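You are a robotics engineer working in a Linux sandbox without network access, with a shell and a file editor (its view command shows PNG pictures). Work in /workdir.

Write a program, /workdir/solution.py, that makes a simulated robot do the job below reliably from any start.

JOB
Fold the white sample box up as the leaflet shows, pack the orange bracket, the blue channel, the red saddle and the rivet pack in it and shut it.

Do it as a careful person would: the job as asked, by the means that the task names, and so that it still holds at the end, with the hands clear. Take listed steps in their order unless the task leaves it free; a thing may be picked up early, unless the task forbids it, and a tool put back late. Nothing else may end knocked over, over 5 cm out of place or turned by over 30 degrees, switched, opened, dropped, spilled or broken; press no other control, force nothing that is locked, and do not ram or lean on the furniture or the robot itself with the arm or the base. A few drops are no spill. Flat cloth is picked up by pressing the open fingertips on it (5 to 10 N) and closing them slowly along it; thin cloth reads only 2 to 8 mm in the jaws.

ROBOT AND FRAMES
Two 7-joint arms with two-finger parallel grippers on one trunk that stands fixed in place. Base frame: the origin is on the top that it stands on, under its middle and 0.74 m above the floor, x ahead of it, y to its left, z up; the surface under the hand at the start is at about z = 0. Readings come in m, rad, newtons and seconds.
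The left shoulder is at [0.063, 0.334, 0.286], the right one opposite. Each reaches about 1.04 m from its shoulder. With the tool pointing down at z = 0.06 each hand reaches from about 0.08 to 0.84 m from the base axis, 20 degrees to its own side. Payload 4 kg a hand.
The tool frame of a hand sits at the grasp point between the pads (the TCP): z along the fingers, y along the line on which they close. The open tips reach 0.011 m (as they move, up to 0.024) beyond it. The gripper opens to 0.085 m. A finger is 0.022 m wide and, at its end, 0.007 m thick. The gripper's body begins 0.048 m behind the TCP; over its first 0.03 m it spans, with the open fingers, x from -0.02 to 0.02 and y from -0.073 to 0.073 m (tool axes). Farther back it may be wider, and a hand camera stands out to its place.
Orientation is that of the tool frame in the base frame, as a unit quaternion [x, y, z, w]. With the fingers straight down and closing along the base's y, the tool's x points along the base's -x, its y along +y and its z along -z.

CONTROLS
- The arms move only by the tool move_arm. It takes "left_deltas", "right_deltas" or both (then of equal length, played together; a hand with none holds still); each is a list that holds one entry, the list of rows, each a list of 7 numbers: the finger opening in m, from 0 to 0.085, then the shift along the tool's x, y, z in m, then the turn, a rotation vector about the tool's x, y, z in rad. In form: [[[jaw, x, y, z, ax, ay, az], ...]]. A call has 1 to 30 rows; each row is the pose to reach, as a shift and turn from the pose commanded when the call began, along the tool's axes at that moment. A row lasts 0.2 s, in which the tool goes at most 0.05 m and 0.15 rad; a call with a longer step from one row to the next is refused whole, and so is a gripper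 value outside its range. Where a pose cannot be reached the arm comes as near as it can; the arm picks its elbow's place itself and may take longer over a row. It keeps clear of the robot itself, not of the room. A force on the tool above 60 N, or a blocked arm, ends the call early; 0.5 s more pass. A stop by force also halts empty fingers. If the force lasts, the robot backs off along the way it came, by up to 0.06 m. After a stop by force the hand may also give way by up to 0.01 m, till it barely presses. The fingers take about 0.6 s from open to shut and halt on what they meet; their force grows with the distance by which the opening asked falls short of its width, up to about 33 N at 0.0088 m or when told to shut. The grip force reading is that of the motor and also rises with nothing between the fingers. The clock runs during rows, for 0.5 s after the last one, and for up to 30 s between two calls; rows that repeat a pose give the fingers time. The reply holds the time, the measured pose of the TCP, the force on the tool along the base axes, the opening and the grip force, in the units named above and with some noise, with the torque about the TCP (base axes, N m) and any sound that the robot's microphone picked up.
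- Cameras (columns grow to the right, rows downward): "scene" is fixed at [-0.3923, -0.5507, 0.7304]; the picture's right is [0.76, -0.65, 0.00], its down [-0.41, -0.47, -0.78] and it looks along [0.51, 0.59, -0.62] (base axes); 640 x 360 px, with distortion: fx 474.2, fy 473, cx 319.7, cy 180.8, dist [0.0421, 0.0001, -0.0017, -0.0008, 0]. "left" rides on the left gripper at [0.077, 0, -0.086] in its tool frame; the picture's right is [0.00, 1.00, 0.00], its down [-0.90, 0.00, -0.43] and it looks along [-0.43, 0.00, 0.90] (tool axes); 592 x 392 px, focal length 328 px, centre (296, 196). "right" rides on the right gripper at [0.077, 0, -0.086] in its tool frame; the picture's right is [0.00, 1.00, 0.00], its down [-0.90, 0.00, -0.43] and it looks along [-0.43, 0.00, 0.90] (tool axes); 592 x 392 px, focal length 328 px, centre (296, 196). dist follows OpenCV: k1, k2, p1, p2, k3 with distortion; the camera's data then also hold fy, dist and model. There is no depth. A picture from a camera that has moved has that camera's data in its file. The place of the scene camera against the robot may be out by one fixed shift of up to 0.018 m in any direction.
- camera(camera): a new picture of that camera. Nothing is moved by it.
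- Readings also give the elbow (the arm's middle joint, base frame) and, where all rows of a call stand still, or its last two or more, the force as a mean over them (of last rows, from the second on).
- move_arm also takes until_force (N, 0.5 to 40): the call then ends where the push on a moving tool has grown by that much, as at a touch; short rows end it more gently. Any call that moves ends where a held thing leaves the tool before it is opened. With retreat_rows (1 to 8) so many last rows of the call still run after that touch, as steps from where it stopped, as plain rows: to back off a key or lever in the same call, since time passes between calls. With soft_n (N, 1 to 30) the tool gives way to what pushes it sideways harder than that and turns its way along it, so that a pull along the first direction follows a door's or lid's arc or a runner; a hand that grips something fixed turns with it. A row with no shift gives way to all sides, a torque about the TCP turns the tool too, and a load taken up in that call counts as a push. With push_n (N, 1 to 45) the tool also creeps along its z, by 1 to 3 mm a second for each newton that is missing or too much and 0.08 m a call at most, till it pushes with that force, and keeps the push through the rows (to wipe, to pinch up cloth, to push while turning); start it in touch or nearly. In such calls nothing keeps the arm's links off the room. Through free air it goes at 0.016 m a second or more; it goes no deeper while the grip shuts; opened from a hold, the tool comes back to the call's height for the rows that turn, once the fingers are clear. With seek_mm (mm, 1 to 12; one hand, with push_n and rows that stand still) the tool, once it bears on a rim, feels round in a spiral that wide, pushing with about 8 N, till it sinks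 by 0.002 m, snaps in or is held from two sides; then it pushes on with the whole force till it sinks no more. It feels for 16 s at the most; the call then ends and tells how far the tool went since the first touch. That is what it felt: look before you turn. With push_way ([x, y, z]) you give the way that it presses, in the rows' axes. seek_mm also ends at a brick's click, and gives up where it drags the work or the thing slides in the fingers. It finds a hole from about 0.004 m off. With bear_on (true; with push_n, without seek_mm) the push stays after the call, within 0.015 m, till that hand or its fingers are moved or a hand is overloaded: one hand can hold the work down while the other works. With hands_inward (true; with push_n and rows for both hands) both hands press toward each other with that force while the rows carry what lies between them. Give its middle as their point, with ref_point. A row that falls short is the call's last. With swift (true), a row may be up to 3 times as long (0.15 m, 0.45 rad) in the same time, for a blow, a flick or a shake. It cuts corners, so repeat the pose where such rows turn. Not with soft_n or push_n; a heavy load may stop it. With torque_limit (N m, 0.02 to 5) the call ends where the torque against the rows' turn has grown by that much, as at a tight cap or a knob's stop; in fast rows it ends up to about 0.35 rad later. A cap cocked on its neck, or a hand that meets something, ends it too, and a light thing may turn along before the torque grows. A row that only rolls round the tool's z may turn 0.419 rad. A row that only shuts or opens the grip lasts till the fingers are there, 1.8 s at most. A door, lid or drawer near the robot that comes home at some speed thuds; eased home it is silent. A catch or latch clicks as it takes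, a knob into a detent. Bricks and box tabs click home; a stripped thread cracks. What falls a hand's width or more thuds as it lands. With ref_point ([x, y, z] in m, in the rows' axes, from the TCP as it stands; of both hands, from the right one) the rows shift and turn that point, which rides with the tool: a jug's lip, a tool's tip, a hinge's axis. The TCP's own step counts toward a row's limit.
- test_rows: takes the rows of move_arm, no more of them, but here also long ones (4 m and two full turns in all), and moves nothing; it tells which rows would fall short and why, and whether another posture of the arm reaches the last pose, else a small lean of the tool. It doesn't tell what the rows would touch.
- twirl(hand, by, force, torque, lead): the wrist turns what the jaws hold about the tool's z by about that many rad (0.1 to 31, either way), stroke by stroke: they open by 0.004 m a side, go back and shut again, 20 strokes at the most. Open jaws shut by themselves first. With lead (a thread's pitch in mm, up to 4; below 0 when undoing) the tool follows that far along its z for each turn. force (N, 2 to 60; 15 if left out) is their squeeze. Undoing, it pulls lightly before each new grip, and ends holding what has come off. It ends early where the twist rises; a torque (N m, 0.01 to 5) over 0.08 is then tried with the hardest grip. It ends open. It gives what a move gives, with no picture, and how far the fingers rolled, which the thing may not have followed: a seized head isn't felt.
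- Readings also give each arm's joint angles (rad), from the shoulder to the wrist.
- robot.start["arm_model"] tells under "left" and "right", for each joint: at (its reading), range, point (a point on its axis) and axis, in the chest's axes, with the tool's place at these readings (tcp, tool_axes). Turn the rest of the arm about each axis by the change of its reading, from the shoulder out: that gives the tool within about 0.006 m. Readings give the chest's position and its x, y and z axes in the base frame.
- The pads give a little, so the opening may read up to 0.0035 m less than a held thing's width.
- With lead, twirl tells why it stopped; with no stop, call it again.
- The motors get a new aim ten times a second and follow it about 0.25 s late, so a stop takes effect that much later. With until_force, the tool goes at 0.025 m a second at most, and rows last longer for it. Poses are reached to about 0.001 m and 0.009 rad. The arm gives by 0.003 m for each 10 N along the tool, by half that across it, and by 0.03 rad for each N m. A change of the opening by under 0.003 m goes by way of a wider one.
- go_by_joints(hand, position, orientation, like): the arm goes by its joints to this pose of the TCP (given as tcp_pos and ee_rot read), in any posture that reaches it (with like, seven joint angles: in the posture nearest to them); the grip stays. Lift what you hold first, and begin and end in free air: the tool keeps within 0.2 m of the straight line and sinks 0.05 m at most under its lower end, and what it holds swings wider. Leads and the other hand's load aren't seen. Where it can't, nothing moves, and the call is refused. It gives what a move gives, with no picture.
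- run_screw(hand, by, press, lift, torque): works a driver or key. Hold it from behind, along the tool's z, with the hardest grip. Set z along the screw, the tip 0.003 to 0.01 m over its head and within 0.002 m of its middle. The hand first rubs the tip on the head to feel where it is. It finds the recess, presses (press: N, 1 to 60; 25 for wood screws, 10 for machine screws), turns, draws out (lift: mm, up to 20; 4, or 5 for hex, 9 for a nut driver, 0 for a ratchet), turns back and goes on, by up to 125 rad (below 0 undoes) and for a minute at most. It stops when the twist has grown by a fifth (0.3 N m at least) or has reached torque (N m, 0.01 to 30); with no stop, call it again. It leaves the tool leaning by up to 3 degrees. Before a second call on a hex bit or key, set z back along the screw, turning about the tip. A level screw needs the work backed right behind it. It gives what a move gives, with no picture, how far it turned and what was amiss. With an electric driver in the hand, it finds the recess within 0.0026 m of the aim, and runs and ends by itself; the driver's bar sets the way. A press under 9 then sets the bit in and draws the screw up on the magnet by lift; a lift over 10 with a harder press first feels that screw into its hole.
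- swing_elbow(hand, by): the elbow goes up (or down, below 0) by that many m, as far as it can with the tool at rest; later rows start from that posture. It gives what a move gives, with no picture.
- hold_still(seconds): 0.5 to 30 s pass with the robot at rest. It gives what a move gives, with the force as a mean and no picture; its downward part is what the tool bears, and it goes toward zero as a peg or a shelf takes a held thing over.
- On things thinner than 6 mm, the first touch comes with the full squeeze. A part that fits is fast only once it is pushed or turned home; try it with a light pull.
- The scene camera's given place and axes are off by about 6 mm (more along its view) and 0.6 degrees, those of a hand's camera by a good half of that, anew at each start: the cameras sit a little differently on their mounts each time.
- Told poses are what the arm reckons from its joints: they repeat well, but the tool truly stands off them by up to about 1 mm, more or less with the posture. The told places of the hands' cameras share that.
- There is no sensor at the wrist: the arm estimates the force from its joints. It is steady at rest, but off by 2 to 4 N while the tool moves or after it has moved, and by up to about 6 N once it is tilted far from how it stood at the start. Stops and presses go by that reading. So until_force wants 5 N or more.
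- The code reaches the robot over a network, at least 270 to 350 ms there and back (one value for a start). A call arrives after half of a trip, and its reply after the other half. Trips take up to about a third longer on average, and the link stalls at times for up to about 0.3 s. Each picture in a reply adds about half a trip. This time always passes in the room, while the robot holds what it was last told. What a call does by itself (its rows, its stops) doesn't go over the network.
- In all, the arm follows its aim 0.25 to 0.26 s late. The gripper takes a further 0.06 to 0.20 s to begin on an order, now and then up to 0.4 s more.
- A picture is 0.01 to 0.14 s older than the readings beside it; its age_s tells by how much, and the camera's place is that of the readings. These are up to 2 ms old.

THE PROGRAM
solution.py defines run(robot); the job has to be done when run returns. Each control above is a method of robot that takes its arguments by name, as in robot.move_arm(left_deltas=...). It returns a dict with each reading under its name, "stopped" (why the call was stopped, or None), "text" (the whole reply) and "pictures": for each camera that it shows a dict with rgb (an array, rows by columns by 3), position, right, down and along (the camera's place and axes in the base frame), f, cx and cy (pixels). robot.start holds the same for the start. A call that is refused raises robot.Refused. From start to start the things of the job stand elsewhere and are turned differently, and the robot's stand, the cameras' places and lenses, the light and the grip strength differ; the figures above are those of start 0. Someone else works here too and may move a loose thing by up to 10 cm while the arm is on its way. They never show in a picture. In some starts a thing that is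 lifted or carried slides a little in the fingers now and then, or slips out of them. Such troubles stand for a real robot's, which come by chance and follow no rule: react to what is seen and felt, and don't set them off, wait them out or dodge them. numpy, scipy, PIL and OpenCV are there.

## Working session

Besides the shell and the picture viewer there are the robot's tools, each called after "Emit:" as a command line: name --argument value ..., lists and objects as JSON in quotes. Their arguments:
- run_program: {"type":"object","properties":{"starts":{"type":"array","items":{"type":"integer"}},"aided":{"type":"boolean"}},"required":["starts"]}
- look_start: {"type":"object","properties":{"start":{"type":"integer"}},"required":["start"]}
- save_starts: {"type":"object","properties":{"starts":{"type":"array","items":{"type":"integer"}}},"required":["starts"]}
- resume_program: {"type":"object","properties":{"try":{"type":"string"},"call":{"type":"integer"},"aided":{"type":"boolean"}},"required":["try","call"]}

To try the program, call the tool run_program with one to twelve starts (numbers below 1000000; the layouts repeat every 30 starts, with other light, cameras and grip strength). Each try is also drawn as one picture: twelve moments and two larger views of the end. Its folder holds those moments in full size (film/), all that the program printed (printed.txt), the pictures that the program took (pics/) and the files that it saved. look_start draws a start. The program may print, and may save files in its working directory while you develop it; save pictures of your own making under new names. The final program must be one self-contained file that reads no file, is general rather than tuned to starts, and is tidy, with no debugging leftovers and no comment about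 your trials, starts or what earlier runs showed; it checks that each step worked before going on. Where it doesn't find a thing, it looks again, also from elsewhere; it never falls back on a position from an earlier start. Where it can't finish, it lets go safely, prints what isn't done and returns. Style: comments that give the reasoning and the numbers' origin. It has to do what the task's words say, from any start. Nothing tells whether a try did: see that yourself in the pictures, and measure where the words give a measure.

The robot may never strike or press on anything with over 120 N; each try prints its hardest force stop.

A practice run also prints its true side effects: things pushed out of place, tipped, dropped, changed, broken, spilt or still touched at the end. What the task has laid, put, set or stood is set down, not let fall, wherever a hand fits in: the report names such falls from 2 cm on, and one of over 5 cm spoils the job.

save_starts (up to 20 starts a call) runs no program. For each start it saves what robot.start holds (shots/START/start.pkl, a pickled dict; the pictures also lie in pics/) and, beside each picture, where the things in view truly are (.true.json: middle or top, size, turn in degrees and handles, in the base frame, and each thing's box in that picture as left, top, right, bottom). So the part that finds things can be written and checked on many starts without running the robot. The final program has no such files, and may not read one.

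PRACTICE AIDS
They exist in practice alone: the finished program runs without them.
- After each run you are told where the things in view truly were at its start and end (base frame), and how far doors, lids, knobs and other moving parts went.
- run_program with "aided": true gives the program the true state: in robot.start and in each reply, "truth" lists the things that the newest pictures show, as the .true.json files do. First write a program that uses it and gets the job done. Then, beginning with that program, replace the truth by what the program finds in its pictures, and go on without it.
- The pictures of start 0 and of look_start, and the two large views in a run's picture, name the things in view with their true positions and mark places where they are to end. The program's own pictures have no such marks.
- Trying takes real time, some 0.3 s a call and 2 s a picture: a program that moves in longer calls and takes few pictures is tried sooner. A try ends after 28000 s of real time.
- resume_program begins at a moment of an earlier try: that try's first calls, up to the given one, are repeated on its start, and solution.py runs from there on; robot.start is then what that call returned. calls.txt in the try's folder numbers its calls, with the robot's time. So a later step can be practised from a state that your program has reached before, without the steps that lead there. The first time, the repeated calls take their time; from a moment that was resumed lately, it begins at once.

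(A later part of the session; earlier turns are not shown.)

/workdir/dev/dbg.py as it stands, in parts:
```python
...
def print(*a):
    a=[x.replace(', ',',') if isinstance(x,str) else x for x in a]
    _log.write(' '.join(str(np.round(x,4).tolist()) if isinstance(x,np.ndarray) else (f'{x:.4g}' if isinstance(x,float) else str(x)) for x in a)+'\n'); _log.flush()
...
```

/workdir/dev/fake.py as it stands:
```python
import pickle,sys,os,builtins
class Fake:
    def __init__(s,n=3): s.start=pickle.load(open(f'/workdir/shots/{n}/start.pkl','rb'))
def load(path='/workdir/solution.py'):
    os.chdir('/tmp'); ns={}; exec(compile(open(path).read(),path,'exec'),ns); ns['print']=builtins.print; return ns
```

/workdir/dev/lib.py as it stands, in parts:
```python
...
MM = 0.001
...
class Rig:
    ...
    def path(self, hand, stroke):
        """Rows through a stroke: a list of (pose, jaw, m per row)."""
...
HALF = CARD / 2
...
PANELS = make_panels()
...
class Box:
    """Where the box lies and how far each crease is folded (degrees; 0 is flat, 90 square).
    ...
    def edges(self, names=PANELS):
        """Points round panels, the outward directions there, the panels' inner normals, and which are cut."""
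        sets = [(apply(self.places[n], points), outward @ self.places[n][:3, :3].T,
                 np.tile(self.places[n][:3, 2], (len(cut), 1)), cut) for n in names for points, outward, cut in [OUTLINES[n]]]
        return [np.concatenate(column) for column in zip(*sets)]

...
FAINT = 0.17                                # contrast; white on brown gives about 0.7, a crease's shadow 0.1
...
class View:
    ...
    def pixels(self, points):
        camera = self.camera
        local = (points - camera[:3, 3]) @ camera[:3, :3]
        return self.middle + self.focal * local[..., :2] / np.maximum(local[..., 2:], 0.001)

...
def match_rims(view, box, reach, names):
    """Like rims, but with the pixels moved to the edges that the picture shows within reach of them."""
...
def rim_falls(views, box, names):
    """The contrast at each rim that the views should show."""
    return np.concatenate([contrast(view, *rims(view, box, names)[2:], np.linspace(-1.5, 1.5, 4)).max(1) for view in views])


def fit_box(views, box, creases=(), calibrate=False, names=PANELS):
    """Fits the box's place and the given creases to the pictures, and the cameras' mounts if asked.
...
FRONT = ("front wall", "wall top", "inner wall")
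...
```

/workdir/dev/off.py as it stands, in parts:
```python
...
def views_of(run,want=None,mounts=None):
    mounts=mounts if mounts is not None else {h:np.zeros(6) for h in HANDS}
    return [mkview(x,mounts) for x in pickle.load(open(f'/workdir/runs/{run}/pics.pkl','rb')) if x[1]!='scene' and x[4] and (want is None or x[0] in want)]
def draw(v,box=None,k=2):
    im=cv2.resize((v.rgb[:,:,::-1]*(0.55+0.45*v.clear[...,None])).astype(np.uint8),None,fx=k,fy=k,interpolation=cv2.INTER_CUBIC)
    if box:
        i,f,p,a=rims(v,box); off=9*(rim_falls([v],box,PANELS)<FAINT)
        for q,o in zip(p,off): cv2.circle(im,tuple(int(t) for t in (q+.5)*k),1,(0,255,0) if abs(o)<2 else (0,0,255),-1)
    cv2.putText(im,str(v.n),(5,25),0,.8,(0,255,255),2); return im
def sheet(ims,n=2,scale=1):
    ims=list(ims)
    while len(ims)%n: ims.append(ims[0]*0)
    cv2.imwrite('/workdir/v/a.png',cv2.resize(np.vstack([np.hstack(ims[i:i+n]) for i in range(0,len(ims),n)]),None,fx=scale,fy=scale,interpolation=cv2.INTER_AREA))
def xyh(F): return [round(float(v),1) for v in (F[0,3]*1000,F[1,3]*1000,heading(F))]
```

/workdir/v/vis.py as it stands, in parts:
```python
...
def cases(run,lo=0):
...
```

View /workdir/v/a.png

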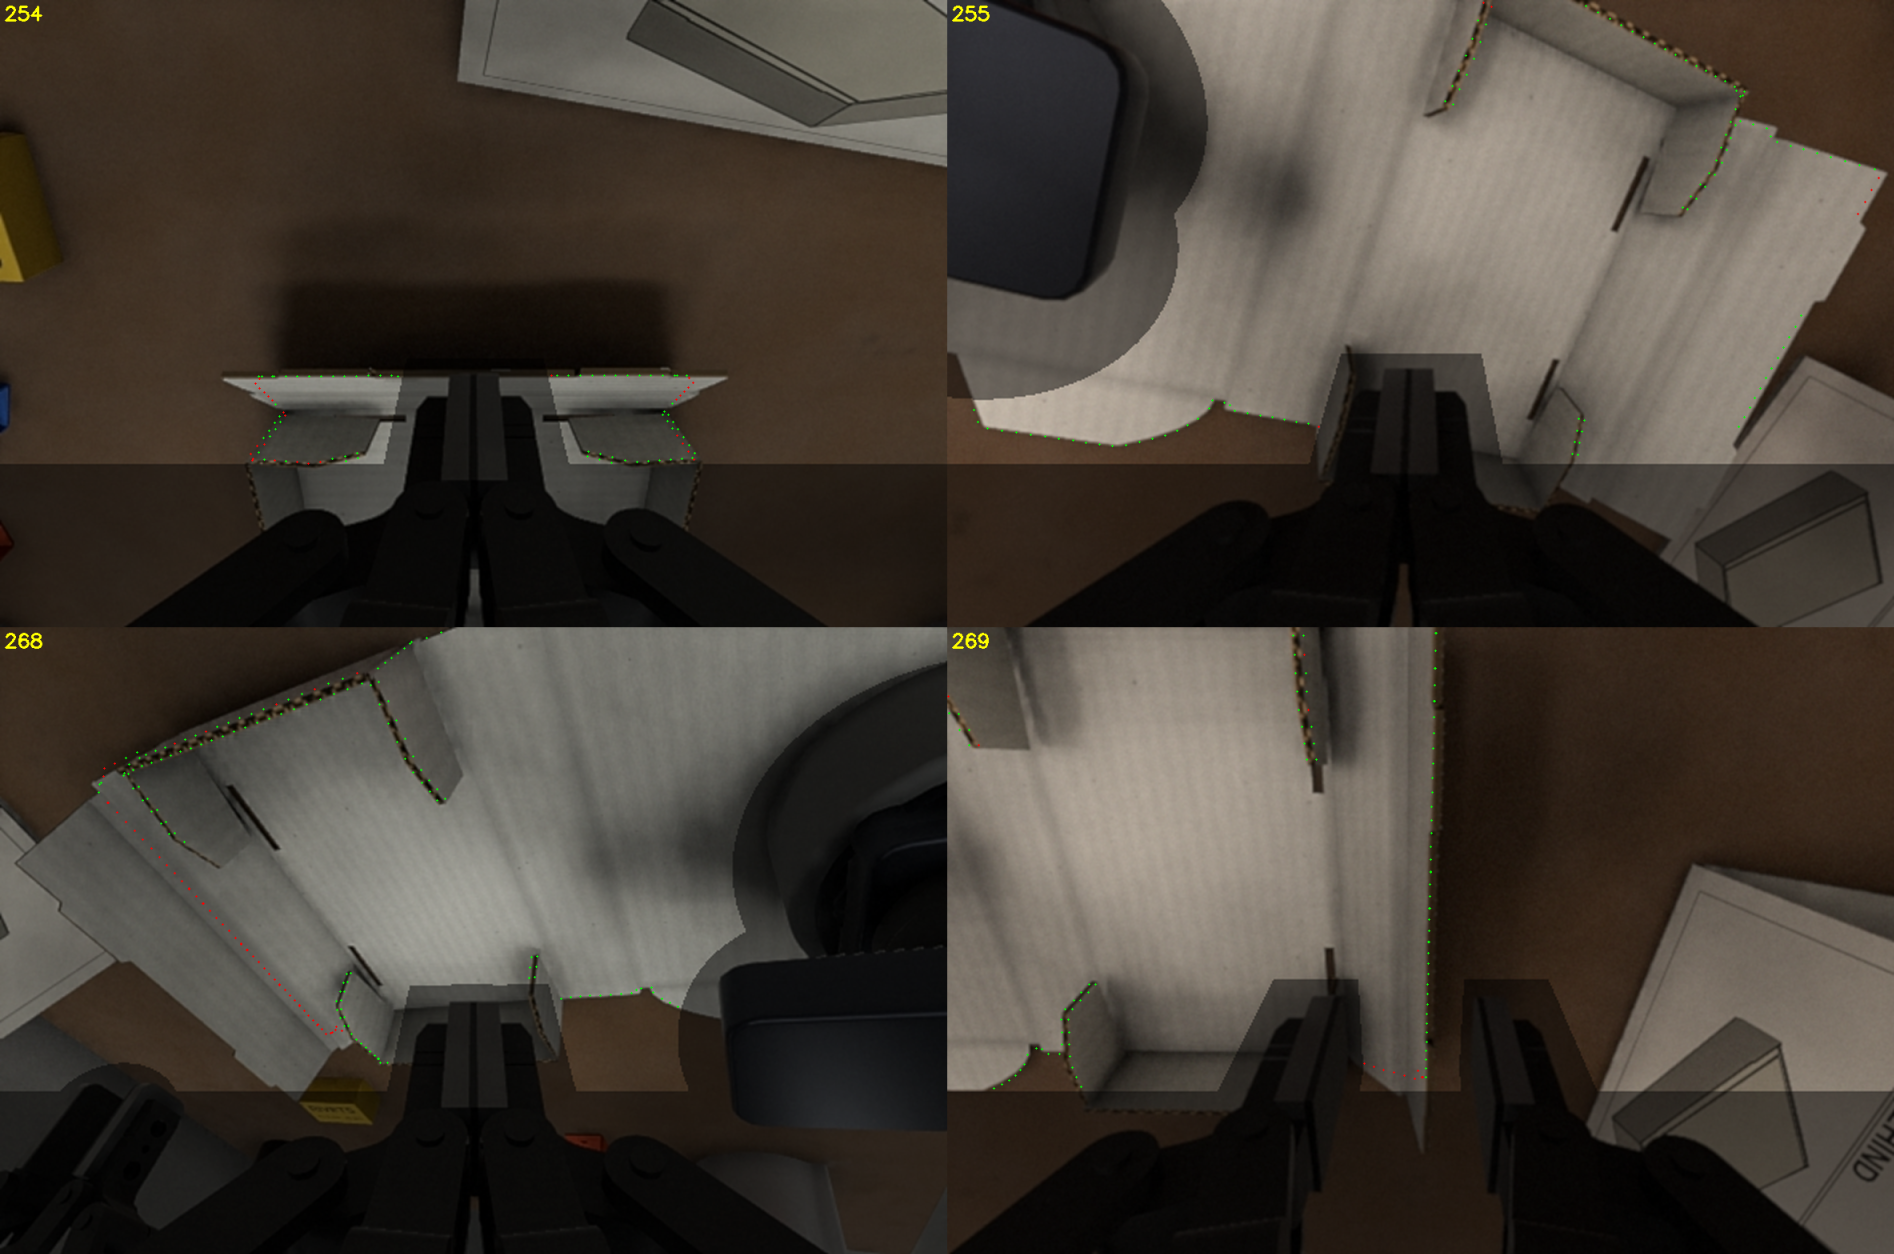

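```bash
cd /workdir && cat > v/showt.py <<'E'
import sys; sys.path.insert(0,'/workdir/v')
from vis import *
run=sys.argv[1]; want=list(map(int,sys.argv[2:])); ims=[]
for n,V,box in cases(run,min(want)):
    if n in want:
        print(n,{k:round(v) for k,v in box.angles.items() if abs(v)>.5})
        ims+=[draw(v,box) for v in V]
        print(np.clip(rim_falls(V,box,FRONT)-FAINT,-FAINT,FAINT).sum())
    if n>=max(want): break
sheet(ims,2,float(os.environ.get('K',0.75)))
E
K=0.8 python3 v/showt.py 062_start0 255 269
```

```text
255 {'front wall': 45, 'wall top': 1, 'inner wall': 1, 'left side': 84, 'right side': 83, 'left back ear': 89, 'left front ear': 89, 'right back ear': 90, 'right front ear': 88}
5.4400005
269 {'front wall': 45, 'wall top': 5, 'inner wall': 29, 'left side': 84, 'right side': 83, 'left back ear': 89, 'left front ear': 89, 'right back ear': 90, 'right front ear': 88}
7.291605
```

View /workdir/v/a.png

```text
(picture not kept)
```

```bash
cd /workdir; head -30 runs/062_start13/log.txt; echo; head -20 runs/062_start15/log.txt; cat > v/cal.py <<'E'
import sys; sys.path.insert(0,'/workdir/dev')
from off import *
run=sys.argv[1]; S,G=pickle.load(open(f'/workdir/runs/{run}/states.pkl','rb')); n=min(S); s=S[n]; print(n,{h:(m*1000).round(1) for h,m in s['mounts'].items()})
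V=views_of(run,range(n+1),s['mounts'])[-12:]; box=Box(s['frame'],s['angles'])
sheet([draw(v,box) for v in V],3,0.55)
E
python3 v/cal.py 062_start13
```

```text
SURVEY
#27 t113 blu 368,438,-28 e[2,0] -0 
#27 t113 ora 198,415,157 e[0,1] 2 
#27 t113 riv 182,545,132 e[-1,4] 2 
#27 t113 red 109,-22,-103 e[-1,2] -1 
#27 t113 box 126,164,-10 s0.91 e-0.0+1.4-0.0
#30 t125 red 109,-23,-102 e[-1,1] 0 
   holds False 0.027 0.0145
Broke off a try: the red saddle is not properly between the fingers
   holds False 0.027 0.0145
#37 t138 red 105,-101,-111 e[1,2] -1 
#42 t155 red 100,-104,70 e[-4,-1] -0 
#51 t175 red 212,-286,71 e[-4,-1] 1 
PUSH
#57 t194 box 126,161,-10 s0.81 e+0.6-1.0-0.3
#62 t206 box 115,152,-40 s0.79 e-1.9+0.8+0.2
#66 t219 box 117,149,-40 s0.82 e+1.6-0.2+0.1
#71 t231 box 132,152,-53 s0.84 e+2.4+0.6+0.5
#77 t256 box 130,155,-54 s0.85 e-0.5+0.7+0.3
#82 t268 box 123,116,-74 s0.87 e-1.0+0.2+0.3
   plan l ease 0.47 w286 h11
#86 t279 box 124,117,-74 s0.90 e-1.8+1.3+0.1
#91 t291 box 120,87,-100 s0.82 e+0.7+2.6-0.5
#95 t302 box 118,86,-99 s0.73 e+1.4+0.8+0.0
#100 t313 box 112,47,-115 s0.82 e-1.9+3.3-1.0
#104 t325 box 109,44,-115 s0.83 e+1.5+2.0-0.4
#109 t336 box 121,31,-130 s0.84 e-2.1+2.3-0.9
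#114 t357 box 120,32,-130 s0.74 e-2.9+1.6-0.6
#119 t368 box 178,-10,-162 s0.89 e-0.6+1.6-0.5
#124 t386 box 173,-10,-162 s0.83 e+4.0-0.4-0.4

SURVEY
#30 t122 blu 204,241,-79 
#30 t122 ora 418,140,69 e[3,1] -2 
#30 t122 riv 213,147,-157 e[2,0] -1 
#30 t122 red 175,-368,-103 e[-1,0] -0 
#30 t122 box 102,-170,-113 s0.96 e-1.0+0.8-0.6
#43 t176 red SOUGHT 175,-368,-104 e[-1,0] -1 
#56 t221 red SOUGHT 175,-368,76 e[-1,0] -1 
#59 t232 red 176,-369,-104 e[0,-1] -1 
#68 t251 red 211,-380,-104 e[0,0] -1 
#74 t267 riv 212,147,24 e[1,0] 0 
#83 t286 riv 309,196,22 e[2,-1] -1 
PUSH
#89 t307 box 103,-171,-112 s0.81 e-0.6+1.1+0.1
#94 t319 box 122,-102,-137 s0.86 e-1.4+1.9-0.2
#98 t329 box 122,-102,-137 s0.73 e-1.3+2.1-0.6
   TRAVEL cost 33
#111 t373 BOX SOUGHT 116,-42,-152 s0.92 
#115 t388 box 115,-46,-151 s0.76 e-1.3+1.9-0.4
#120 t399 box 123,-1,-163 s0.93 e-1.0+0.3+0.5
27 {'left': array([ 2.9,  3.4,  9.2,  9.4, -7.9, -5.2]), 'right': array([-3.1,  2. ,  2.1, -3.3,  4.9, -0.2])}
```

View /workdir/v/a.png

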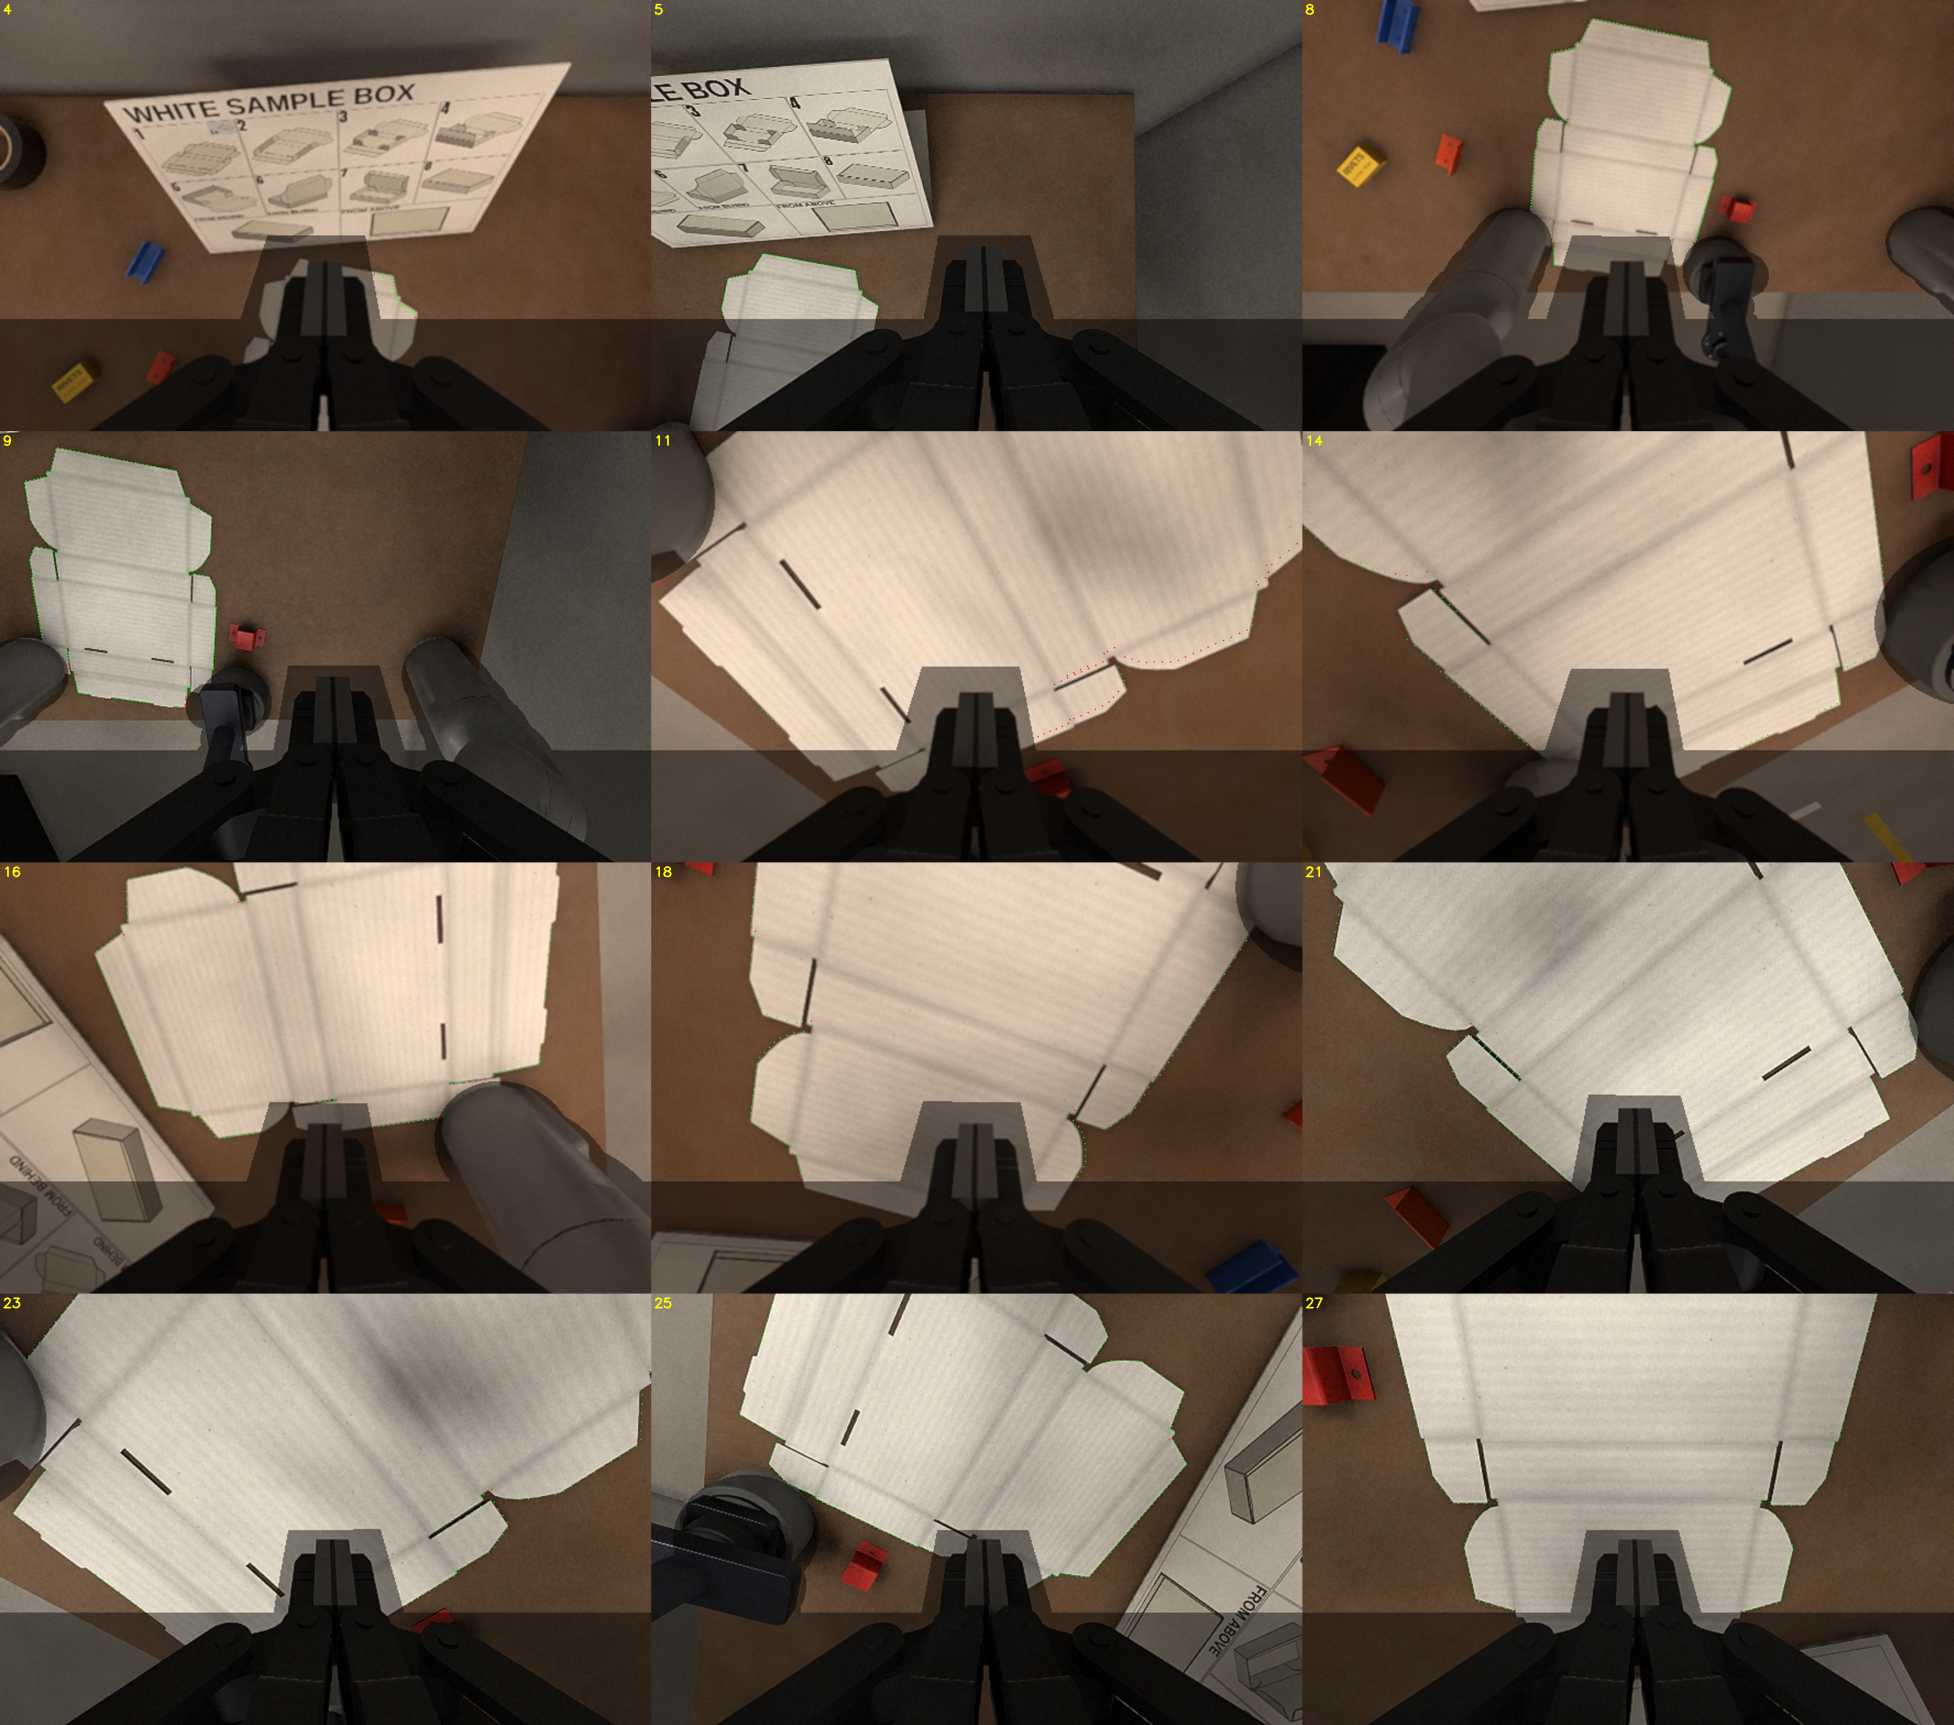

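```bash
cd /workdir && cat > v/cal2.py <<'E'
import sys; sys.path.insert(0,'/workdir/dev')
from off import *
for run in sys.argv[1:]:
    S,G=pickle.load(open(f'/workdir/runs/{run}/states.pkl','rb')); n=min(S); s=S[n]; print(run,n,{h:(m*1000).round(1) for h,m in s['mounts'].items()})
    M=dict(s['mounts']); V=views_of(run,range(n+1),M)[-12:]; box=Box(s['frame'],s['angles'])
    for k in range(3):
        old=dict(M); t=time.time()
        box,share=fit_box(V,box,calibrate=True); print(xyh(box.frame),round(share,3),[(m*1000).round(1) for m in M.values()],round(time.time()-t,1))
    print([ (v.hand[0],np.median(v.rgb[(v.rgb[...,2]>np.percentile(v.rgb[...,2],90))],0)) for v in V[4::2]])
E
python3 v/cal2.py 062_start13 062_start15 062_start0 062_start3
```

```text
062_start13 27 {'left': array([ 2.9,  3.4,  9.2,  9.4, -7.9, -5.2]), 'right': array([-3.1,  2. ,  2.1, -3.3,  4.9, -0.2])}
[126.2, 163.7, -10.2] 0.916 [array([ 2.9,  3.2,  9.1,  9.1, -7.8, -6.1]), array([-3. ,  2.1,  2.1, -3.1,  4.9, -0.5])] 0.6
[126.2, 163.7, -10.1] 0.915 [array([ 2.9,  3.3,  9.1,  9.1, -7.7, -6.1]), array([-3. ,  2.1,  2.1, -3.1,  4.9, -0.5])] 0.6
[126.2, 163.7, -10.2] 0.916 [array([ 2.9,  3.3,  9.2,  9.2, -7.7, -6. ]), array([-3. ,  2. ,  2.1, -3.2,  4.9, -0.5])] 0.6
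[('l', array([240., 217., 193.])), ('l', array([243., 219., 195.])), ('r', array([228., 219., 203.])), ('r', array([224., 216., 200.]))]
062_start15 30 {'left': array([ 2.8, -0.8,  4.6,  7.1, -1.6, 11.2]), 'right': array([-4.5,  4.1, -0.2,  1.1,  1.9,  6.8])}
[102.3, -170.2, -113.1] 0.954 [array([ 2.8, -0.8,  4.6,  7.2, -1.6, 11.3]), array([-4.5,  4. , -0.3,  0.7,  2. ,  7. ])] 0.5
[102.3, -170.2, -113.1] 0.954 [array([ 2.8, -0.8,  4.6,  7.2, -1.6, 11.3]), array([-4.5,  4. , -0.2,  0.7,  2. ,  7. ])] 0.5
[102.3, -170.2, -113.1] 0.954 [array([ 2.8, -0.8,  4.6,  7.2, -1.6, 11.3]), array([-4.5,  4. , -0.3,  0.7,  2. ,  7.1])] 0.5
[('l', array([215., 210., 192.])), ('l', array([209., 204., 187.])), ('r', array([159., 154., 144.])), ('r', array([175., 170., 158.]))]
062_start0 31 {'left': array([-0.6, -0.1,  5.9,  1.9,  1.2,  4.3]), 'right': array([ 2.2,  0.9,  8.2,  2.4,  1.5, -4.7])}
[116.9, -158.6, -11.8] 0.972 [array([-0.6, -0.1,  5.9,  2. ,  1.2,  4.3]), array([ 2.2,  0.9,  8.2,  2.4,  1.5, -4.6])] 0.5
[116.9, -158.6, -11.8] 0.972 [array([-0.6, -0.1,  5.9,  1.9,  1.1,  4.3]), array([ 2.2,  0.9,  8.2,  2.4,  1.5, -4.6])] 0.5
[116.9, -158.6, -11.8] 0.972 [array([-0.6, -0.1,  5.9,  2. ,  1.1,  4.3]), array([ 2.2,  0.9,  8.2,  2.4,  1.5, -4.6])] 0.5
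[('l', array([160., 160., 151.])), ('l', array([177., 177., 167.])), ('r', array([159., 148., 136.])), ('r', array([183., 172., 158.]))]
062_start3 26 {'left': array([ 2.9,  2.4, -1.3,  1.9,  3.8,  3.5]), 'right': array([-1.9, -0.3, -2.9, -6.1,  6.9,  4.1])}
[255.6, -20.0, 172.6] 0.98 [array([ 2.9,  2.3, -1.4,  1.9,  3.8,  3.5]), array([-1.9, -0.3, -2.9, -6.2,  7. ,  4.2])] 0.6
[255.6, -20.1, 172.6] 0.98 [array([ 2.9,  2.3, -1.4,  1.9,  3.8,  3.5]), array([-1.9, -0.3, -2.9, -6.2,  7. ,  4.2])] 0.5
[255.6, -20.1, 172.6] 0.98 [array([ 2.9,  2.3, -1.4,  1.9,  3.8,  3.5]), array([-1.9, -0.3, -2.9, -6.2,  7. ,  4.2])] 0.6
[('l', array([182., 180., 168.])), ('l', array([183., 180., 168.])), ('r', array([181., 179., 167.])), ('r', array([199., 197., 184.]))]
```

```bash
cd /workdir && python3 - <<'E'
import pickle,numpy as np
for r in ('062_start13','062_start15','062_start0'):
    P=pickle.load(open(f'runs/{r}/pics.pkl','rb'))
    for x in P[2:7]:
        print(r,x[0],x[1],{k:v for k,v in x[2].items() if k not in('rgb','right','down','along')}, x[4][x[1]+'_tcp_pos'])
for n in range(30):
    s=pickle.load(open(f'shots/{n}/start.pkl','rb'))
    print(n,[(s['pictures'][h]['rgb'].shape[:2],{k:v for k,v in s['pictures'][h].items() if k not in('rgb','right','down','along','position')}) for h in ('left','right')])
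E
```

```text
062_start13 8 left {'position': array([0.3466, 0.1496, 0.5306]), 'f': 327.7, 'cx': 296.0, 'cy': 196.0, 'age_s': 0.026} [0.2702, 0.15, 0.4439]
062_start13 9 right {'position': array([ 0.3467, -0.1492,  0.5315]), 'f': 327.7, 'cx': 296.0, 'cy': 196.0, 'age_s': 0.026} [0.2701, -0.1498, 0.4445]
062_start13 11 left {'position': array([0.2134, 0.1983, 0.2334]), 'f': 327.7, 'cx': 296.0, 'cy': 196.0, 'age_s': 0.031} [0.1644, 0.1404, 0.1467]
062_start13 14 left {'position': array([0.2596, 0.1209, 0.2009]), 'f': 327.7, 'cx': 296.0, 'cy': 196.0, 'age_s': 0.045} [0.1848, 0.1711, 0.1287]
062_start13 16 left {'position': array([0.1475, 0.0773, 0.3304]), 'f': 327.7, 'cx': 296.0, 'cy': 196.0, 'age_s': 0.03} [0.1744, 0.1502, 0.2437]
062_start15 8 left {'position': array([0.3472, 0.1505, 0.5304]), 'f': 327.7, 'cx': 296.0, 'cy': 196.0, 'age_s': 0.039} [0.2697, 0.1502, 0.4439]
062_start15 9 right {'position': array([ 0.3484, -0.1497,  0.5305]), 'f': 327.7, 'cx': 296.0, 'cy': 196.0, 'age_s': 0.023} [0.2698, -0.1502, 0.444]
062_start15 13 left {'position': array([ 0.1228, -0.1219,  0.2196]), 'f': 327.7, 'cx': 296.0, 'cy': 196.0, 'age_s': 0.044} [0.0728, -0.1982, 0.1472]
062_start15 15 left {'position': array([ 0.1268, -0.2027,  0.2162]), 'f': 327.7, 'cx': 296.0, 'cy': 196.0, 'age_s': 0.035} [0.0666, -0.1735, 0.1214]
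062_start15 18 left {'position': array([ 0.0581, -0.2207,  0.3395]), 'f': 327.7, 'cx': 296.0, 'cy': 196.0, 'age_s': 0.029} [0.0834, -0.169, 0.2393]
062_start0 8 left {'position': array([0.347 , 0.1498, 0.5305]), 'f': 327.7, 'cx': 296.0, 'cy': 196.0, 'age_s': 0.045} [0.2695, 0.15, 0.4441]
062_start0 9 right {'position': array([ 0.3467, -0.1498,  0.5308]), 'f': 327.7, 'cx': 296.0, 'cy': 196.0, 'age_s': 0.051} [0.2701, -0.1497, 0.444]
062_start0 13 left {'position': array([ 0.203 , -0.0771,  0.2185]), 'f': 327.7, 'cx': 296.0, 'cy': 196.0, 'age_s': 0.038} [0.1526, -0.1528, 0.1466]
062_start0 15 left {'position': array([ 0.2068, -0.2032,  0.2139]), 'f': 327.7, 'cx': 296.0, 'cy': 196.0, 'age_s': 0.035} [0.1469, -0.1536, 0.1278]
062_start0 17 left {'position': array([ 0.1377, -0.1762,  0.3388]), 'f': 327.7, 'cx': 296.0, 'cy': 196.0, 'age_s': 0.031} [0.1633, -0.1234, 0.239]
0 [((392, 592), {'f': 327.7, 'cx': 296.0, 'cy': 196.0, 'age_s': 0.038}), ((392, 592), {'f': 327.7, 'cx': 296.0, 'cy': 196.0, 'age_s': 0.044})]
1 [((392, 592), {'f': 327.7, 'cx': 296.0, 'cy': 196.0, 'age_s': 0.04}), ((392, 592), {'f': 327.7, 'cx': 296.0, 'cy': 196.0, 'age_s': 0.02})]
2 [((392, 592), {'f': 327.7, 'cx': 296.0, 'cy': 196.0, 'age_s': 0.017}), ((392, 592), {'f': 327.7, 'cx': 296.0, 'cy': 196.0, 'age_s': 0.02})]
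3 [((392, 592), {'f': 327.7, 'cx': 296.0, 'cy': 196.0, 'age_s': 0.032}), ((392, 592), {'f': 327.7, 'cx': 296.0, 'cy': 196.0, 'age_s': 0.032})]
4 [((392, 592), {'f': 327.7, 'cx': 296.0, 'cy': 196.0, 'age_s': 0.046}), ((392, 592), {'f': 327.7, 'cx': 296.0, 'cy': 196.0, 'age_s': 0.048})]
5 [((392, 592), {'f': 327.7, 'cx': 296.0, 'cy': 196.0, 'age_s': 0.039}), ((392, 592), {'f': 327.7, 'cx': 296.0, 'cy': 196.0, 'age_s': 0.028})]
6 [((392, 592), {'f': 327.7, 'cx': 296.0, 'cy': 196.0, 'age_s': 0.034}), ((392, 592), {'f': 327.7, 'cx': 296.0, 'cy': 196.0, 'age_s': 0.043})]
7 [((392, 592), {'f': 327.7, 'cx': 296.0, 'cy': 196.0, 'age_s': 0.024}), ((392, 592), {'f': 327.7, 'cx': 296.0, 'cy': 196.0, 'age_s': 0.046})]
8 [((392, 592), {'f': 327.7, 'cx': 296.0, 'cy': 196.0, 'age_s': 0.027}), ((392, 592), {'f': 327.7, 'cx': 296.0, 'cy': 196.0, 'age_s': 0.052})]
9 [((392, 592), {'f': 327.7, 'cx': 296.0, 'cy': 196.0, 'age_s': 0.044}), ((392, 592), {'f': 327.7, 'cx': 296.0, 'cy': 196.0, 'age_s': 0.046})]
10 [((392, 592), {'f': 327.7, 'cx': 296.0, 'cy': 196.0, 'age_s': 0.047}), ((392, 592), {'f': 327.7, 'cx': 296.0, 'cy': 196.0, 'age_s': 0.035})]
11 [((392, 592), {'f': 327.7, 'cx': 296.0, 'cy': 196.0, 'age_s': 0.093}), ((392, 592), {'f': 327.7, 'cx': 296.0, 'cy': 196.0, 'age_s': 0.095})]
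12 [((392, 592), {'f': 327.7, 'cx': 296.0, 'cy': 196.0, 'age_s': 0.12}), ((392, 592), {'f': 327.7, 'cx': 296.0, 'cy': 196.0, 'age_s': 0.121})]
13 [((392, 592), {'f': 327.7, 'cx': 296.0, 'cy': 196.0, 'age_s': 0.033}), ((392, 592), {'f': 327.7, 'cx': 296.0, 'cy': 196.0, 'age_s': 0.047})]
14 [((392, 592), {'f': 327.7, 'cx': 296.0, 'cy': 196.0, 'age_s': 0.044}), ((392, 592), {'f': 327.7, 'cx': 296.0, 'cy': 196.0, 'age_s': 0.038})]
15 [((392, 592), {'f': 327.7, 'cx': 296.0, 'cy': 196.0, 'age_s': 0.022}), ((392, 592), {'f': 327.7, 'cx': 296.0, 'cy': 196.0, 'age_s': 0.043})]
16 [((392, 592), {'f': 327.7, 'cx': 296.0, 'cy': 196.0, 'age_s': 0.034}), ((392, 592), {'f': 327.7, 'cx': 296.0, 'cy': 196.0, 'age_s': 0.044})]
17 [((392, 592), {'f': 327.7, 'cx': 296.0, 'cy': 196.0, 'age_s': 0.033}), ((392, 592), {'f': 327.7, 'cx': 296.0, 'cy': 196.0, 'age_s': 0.045})]
18 [((392, 592), {'f': 327.7, 'cx': 296.0, 'cy': 196.0, 'age_s': 0.028}), ((392, 592), {'f': 327.7, 'cx': 296.0, 'cy': 196.0, 'age_s': 0.015})]
19 [((392, 592), {'f': 327.7, 'cx': 296.0, 'cy': 196.0, 'age_s': 0.026}), ((392, 592), {'f': 327.7, 'cx': 296.0, 'cy': 196.0, 'age_s': 0.024})]
20 [((392, 592), {'f': 327.7, 'cx': 296.0, 'cy': 196.0, 'age_s': 0.12}), ((392, 592), {'f': 327.7, 'cx': 296.0, 'cy': 196.0, 'age_s': 0.131})]
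21 [((392, 592), {'f': 327.7, 'cx': 296.0, 'cy': 196.0, 'age_s': 0.025}), ((392, 592), {'f': 327.7, 'cx': 296.0, 'cy': 196.0, 'age_s': 0.05})]
22 [((392, 592), {'f': 327.7, 'cx': 296.0, 'cy': 196.0, 'age_s': 0.114}), ((392, 592), {'f': 327.7, 'cx': 296.0, 'cy': 196.0, 'age_s': 0.123})]
23 [((392, 592), {'f': 327.7, 'cx': 296.0, 'cy': 196.0, 'age_s': 0.032}), ((392, 592), {'f': 327.7, 'cx': 296.0, 'cy': 196.0, 'age_s': 0.027})]
24 [((392, 592), {'f': 327.7, 'cx': 296.0, 'cy': 196.0, 'age_s': 0.044}), ((392, 592), {'f': 327.7, 'cx': 296.0, 'cy': 196.0, 'age_s': 0.031})]
25 [((392, 592), {'f': 327.7, 'cx': 296.0, 'cy': 196.0, 'age_s': 0.024}), ((392, 592), {'f': 327.7, 'cx': 296.0, 'cy': 196.0, 'age_s': 0.052})]
26 [((392, 592), {'f': 327.7, 'cx': 296.0, 'cy': 196.0, 'age_s': 0.081}), ((392, 592), {'f': 327.7, 'cx': 296.0, 'cy': 196.0, 'age_s': 0.084})]
27 [((392, 592), {'f': 327.7, 'cx': 296.0, 'cy': 196.0, 'age_s': 0.027}), ((392, 592), {'f': 327.7, 'cx': 296.0, 'cy': 196.0, 'age_s': 0.043})]
28 [((392, 592), {'f': 327.7, 'cx': 296.0, 'cy': 196.0, 'age_s': 0.023}), ((392, 592), {'f': 327.7, 'cx': 296.0, 'cy': 196.0, 'age_s': 0.03})]
29 [((392, 592), {'f': 327.7, 'cx': 296.0, 'cy': 196.0, 'age_s': 0.094}), ((392, 592), {'f': 327.7, 'cx': 296.0, 'cy': 196.0, 'age_s': 0.089})]
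```

```bash
cd /workdir && cat > v/cal3.py <<'E'
import sys; sys.path.insert(0,'/workdir/dev')
from off import *
for run in sys.argv[1:]:
    S,G=pickle.load(open(f'/workdir/runs/{run}/states.pkl','rb')); n=min(S); s=S[n]; print(run,n,{h:(m*1000).round(1) for h,m in s['mounts'].items()})
    box=Box(s['frame'],s['angles']); points,_,normals,_=box.edges()
    for v in views_of(run,range(n+1),None)[-10:]:
        v.mounts=dict(s['mounts']); x=np.r_[v.mounts[v.hand]*1000]
        for reach in (12,12,5,3):
            v.mounts[v.hand]=x[:6]/1000
            i,face,target,across=match_rims(v,box,reach,PANELS)
            def f(x):
                v.mounts[v.hand]=x[:6]/1000
                return np.r_[((v.pixels(points[i]+normals[i]*face[:,None]*HALF*MM)-target)*across).sum(1),x/30]
            r=least_squares(f,x,loss='soft_l1',f_scale=reach/5); x=r.x
        print(v.n,v.hand[0],x.round(1),np.median(np.abs(r.fun)).round(2),len(i))
E
python3 v/cal3.py 062_start13 062_start15 062_start3
```

```text
062_start13 27 {'left': array([ 2.9,  3.4,  9.2,  9.4, -7.9, -5.2]), 'right': array([-3.1,  2. ,  2.1, -3.3,  4.9, -0.2])}
8 l [ 1.8 -3.2 10.6 -0.9 -6.1 -4.2] 0.02 182
9 r [-6.5  3.5  2.6 -1.   8.6  2.4] 0.02 219
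11 l [-1.8 -3.4  5.2  4.  -0.8 -8.3] 0.08 90
14 l [-1.5 -0.2  6.   6.6 -2.1 -4.5] 0.04 102
16 l [ 2.   2.3  9.1  6.8 -4.9 -6.2] 0.03 163
18 l [ 3.9  0.1  7.3  3.7 -7.1 -7.2] 0.02 103
21 r [-2.6  2.9  1.7  1.3  2.7  1.2] 0.03 126
23 r [-4.9  1.8  1.5 -3.2 12.3  0.1] 0.05 93
25 r [-2.8  2.6  2.5 -2.1  4.   0.8] 0.01 158
27 r [-2.1  2.   2.2 -4.   1.7 -0.8] 0.06 115
062_start15 30 {'left': array([ 2.8, -0.8,  4.6,  7.1, -1.6, 11.2]), 'right': array([-4.5,  4.1, -0.2,  1.1,  1.9,  6.8])}
8 l [ 6.2 -3.3  6.8  3.2 -3.2 11.7] 0.02 167
9 r [-7.2  4.6  4.6  2.5  7.1  9.5] 0.03 145
13 l [ 4.9 -1.6  4.7  3.3 -7.3 10.8] 0.05 100
15 l [ 2.5 -2.6  3.8  1.5  0.1 10.8] 0.02 57
18 l [ 2.6 -1.3  4.9  6.2 -2.2 12.2] 0.02 137
20 l [ 2.4 -0.7  4.4  7.4 -1.9 11.1] 0.01 62
23 r [-5.5  6.3 -0.6  8.4  5.2  7.6] 0.18 97
25 r [-4.3  4.3 -0.8  3.9 -0.3  7.4] 0.02 106
27 r [-1.3  5.2  0.6  7.4 -4.   3.9] 0.03 126
30 r [-3.3  6.7 -0.4 12.3 -0.8  9.3] 0.03 41
062_start3 26 {'left': array([ 2.9,  2.4, -1.3,  1.9,  3.8,  3.5]), 'right': array([-1.9, -0.3, -2.9, -6.1,  6.9,  4.1])}
8 l [5.5 3.2 0.1 4.3 0.8 1.9] 0.01 211
9 r [-8.3 -3.  -2.  -8.3 16.1  6.6] 0.02 192
11 l [ 2.1  2.  -2.1  3.5  5.6  3.9] 0.02 110
13 l [ 1.7  2.5 -1.7  2.3  6.1  5.5] 0.03 129
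15 l [ 1.2  1.8 -1.2  0.2  8.   4.1] 0.03 137
17 l [ 3.8  1.8 -2.1  1.8  3.3  2.8] 0.05 106
20 r [-1.4  0.  -3.4 -3.3  6.   4. ] 0.02 133
22 r [ 0.4  0.8 -3.2 -1.2  2.5  1.4] 0.02 109
24 r [-2.   1.9 -2.3 -1.   6.7  4.3] 0.05 148
26 r [-0.4 -0.4 -3.3 -6.5  1.4  1.2] 0.02 112
```

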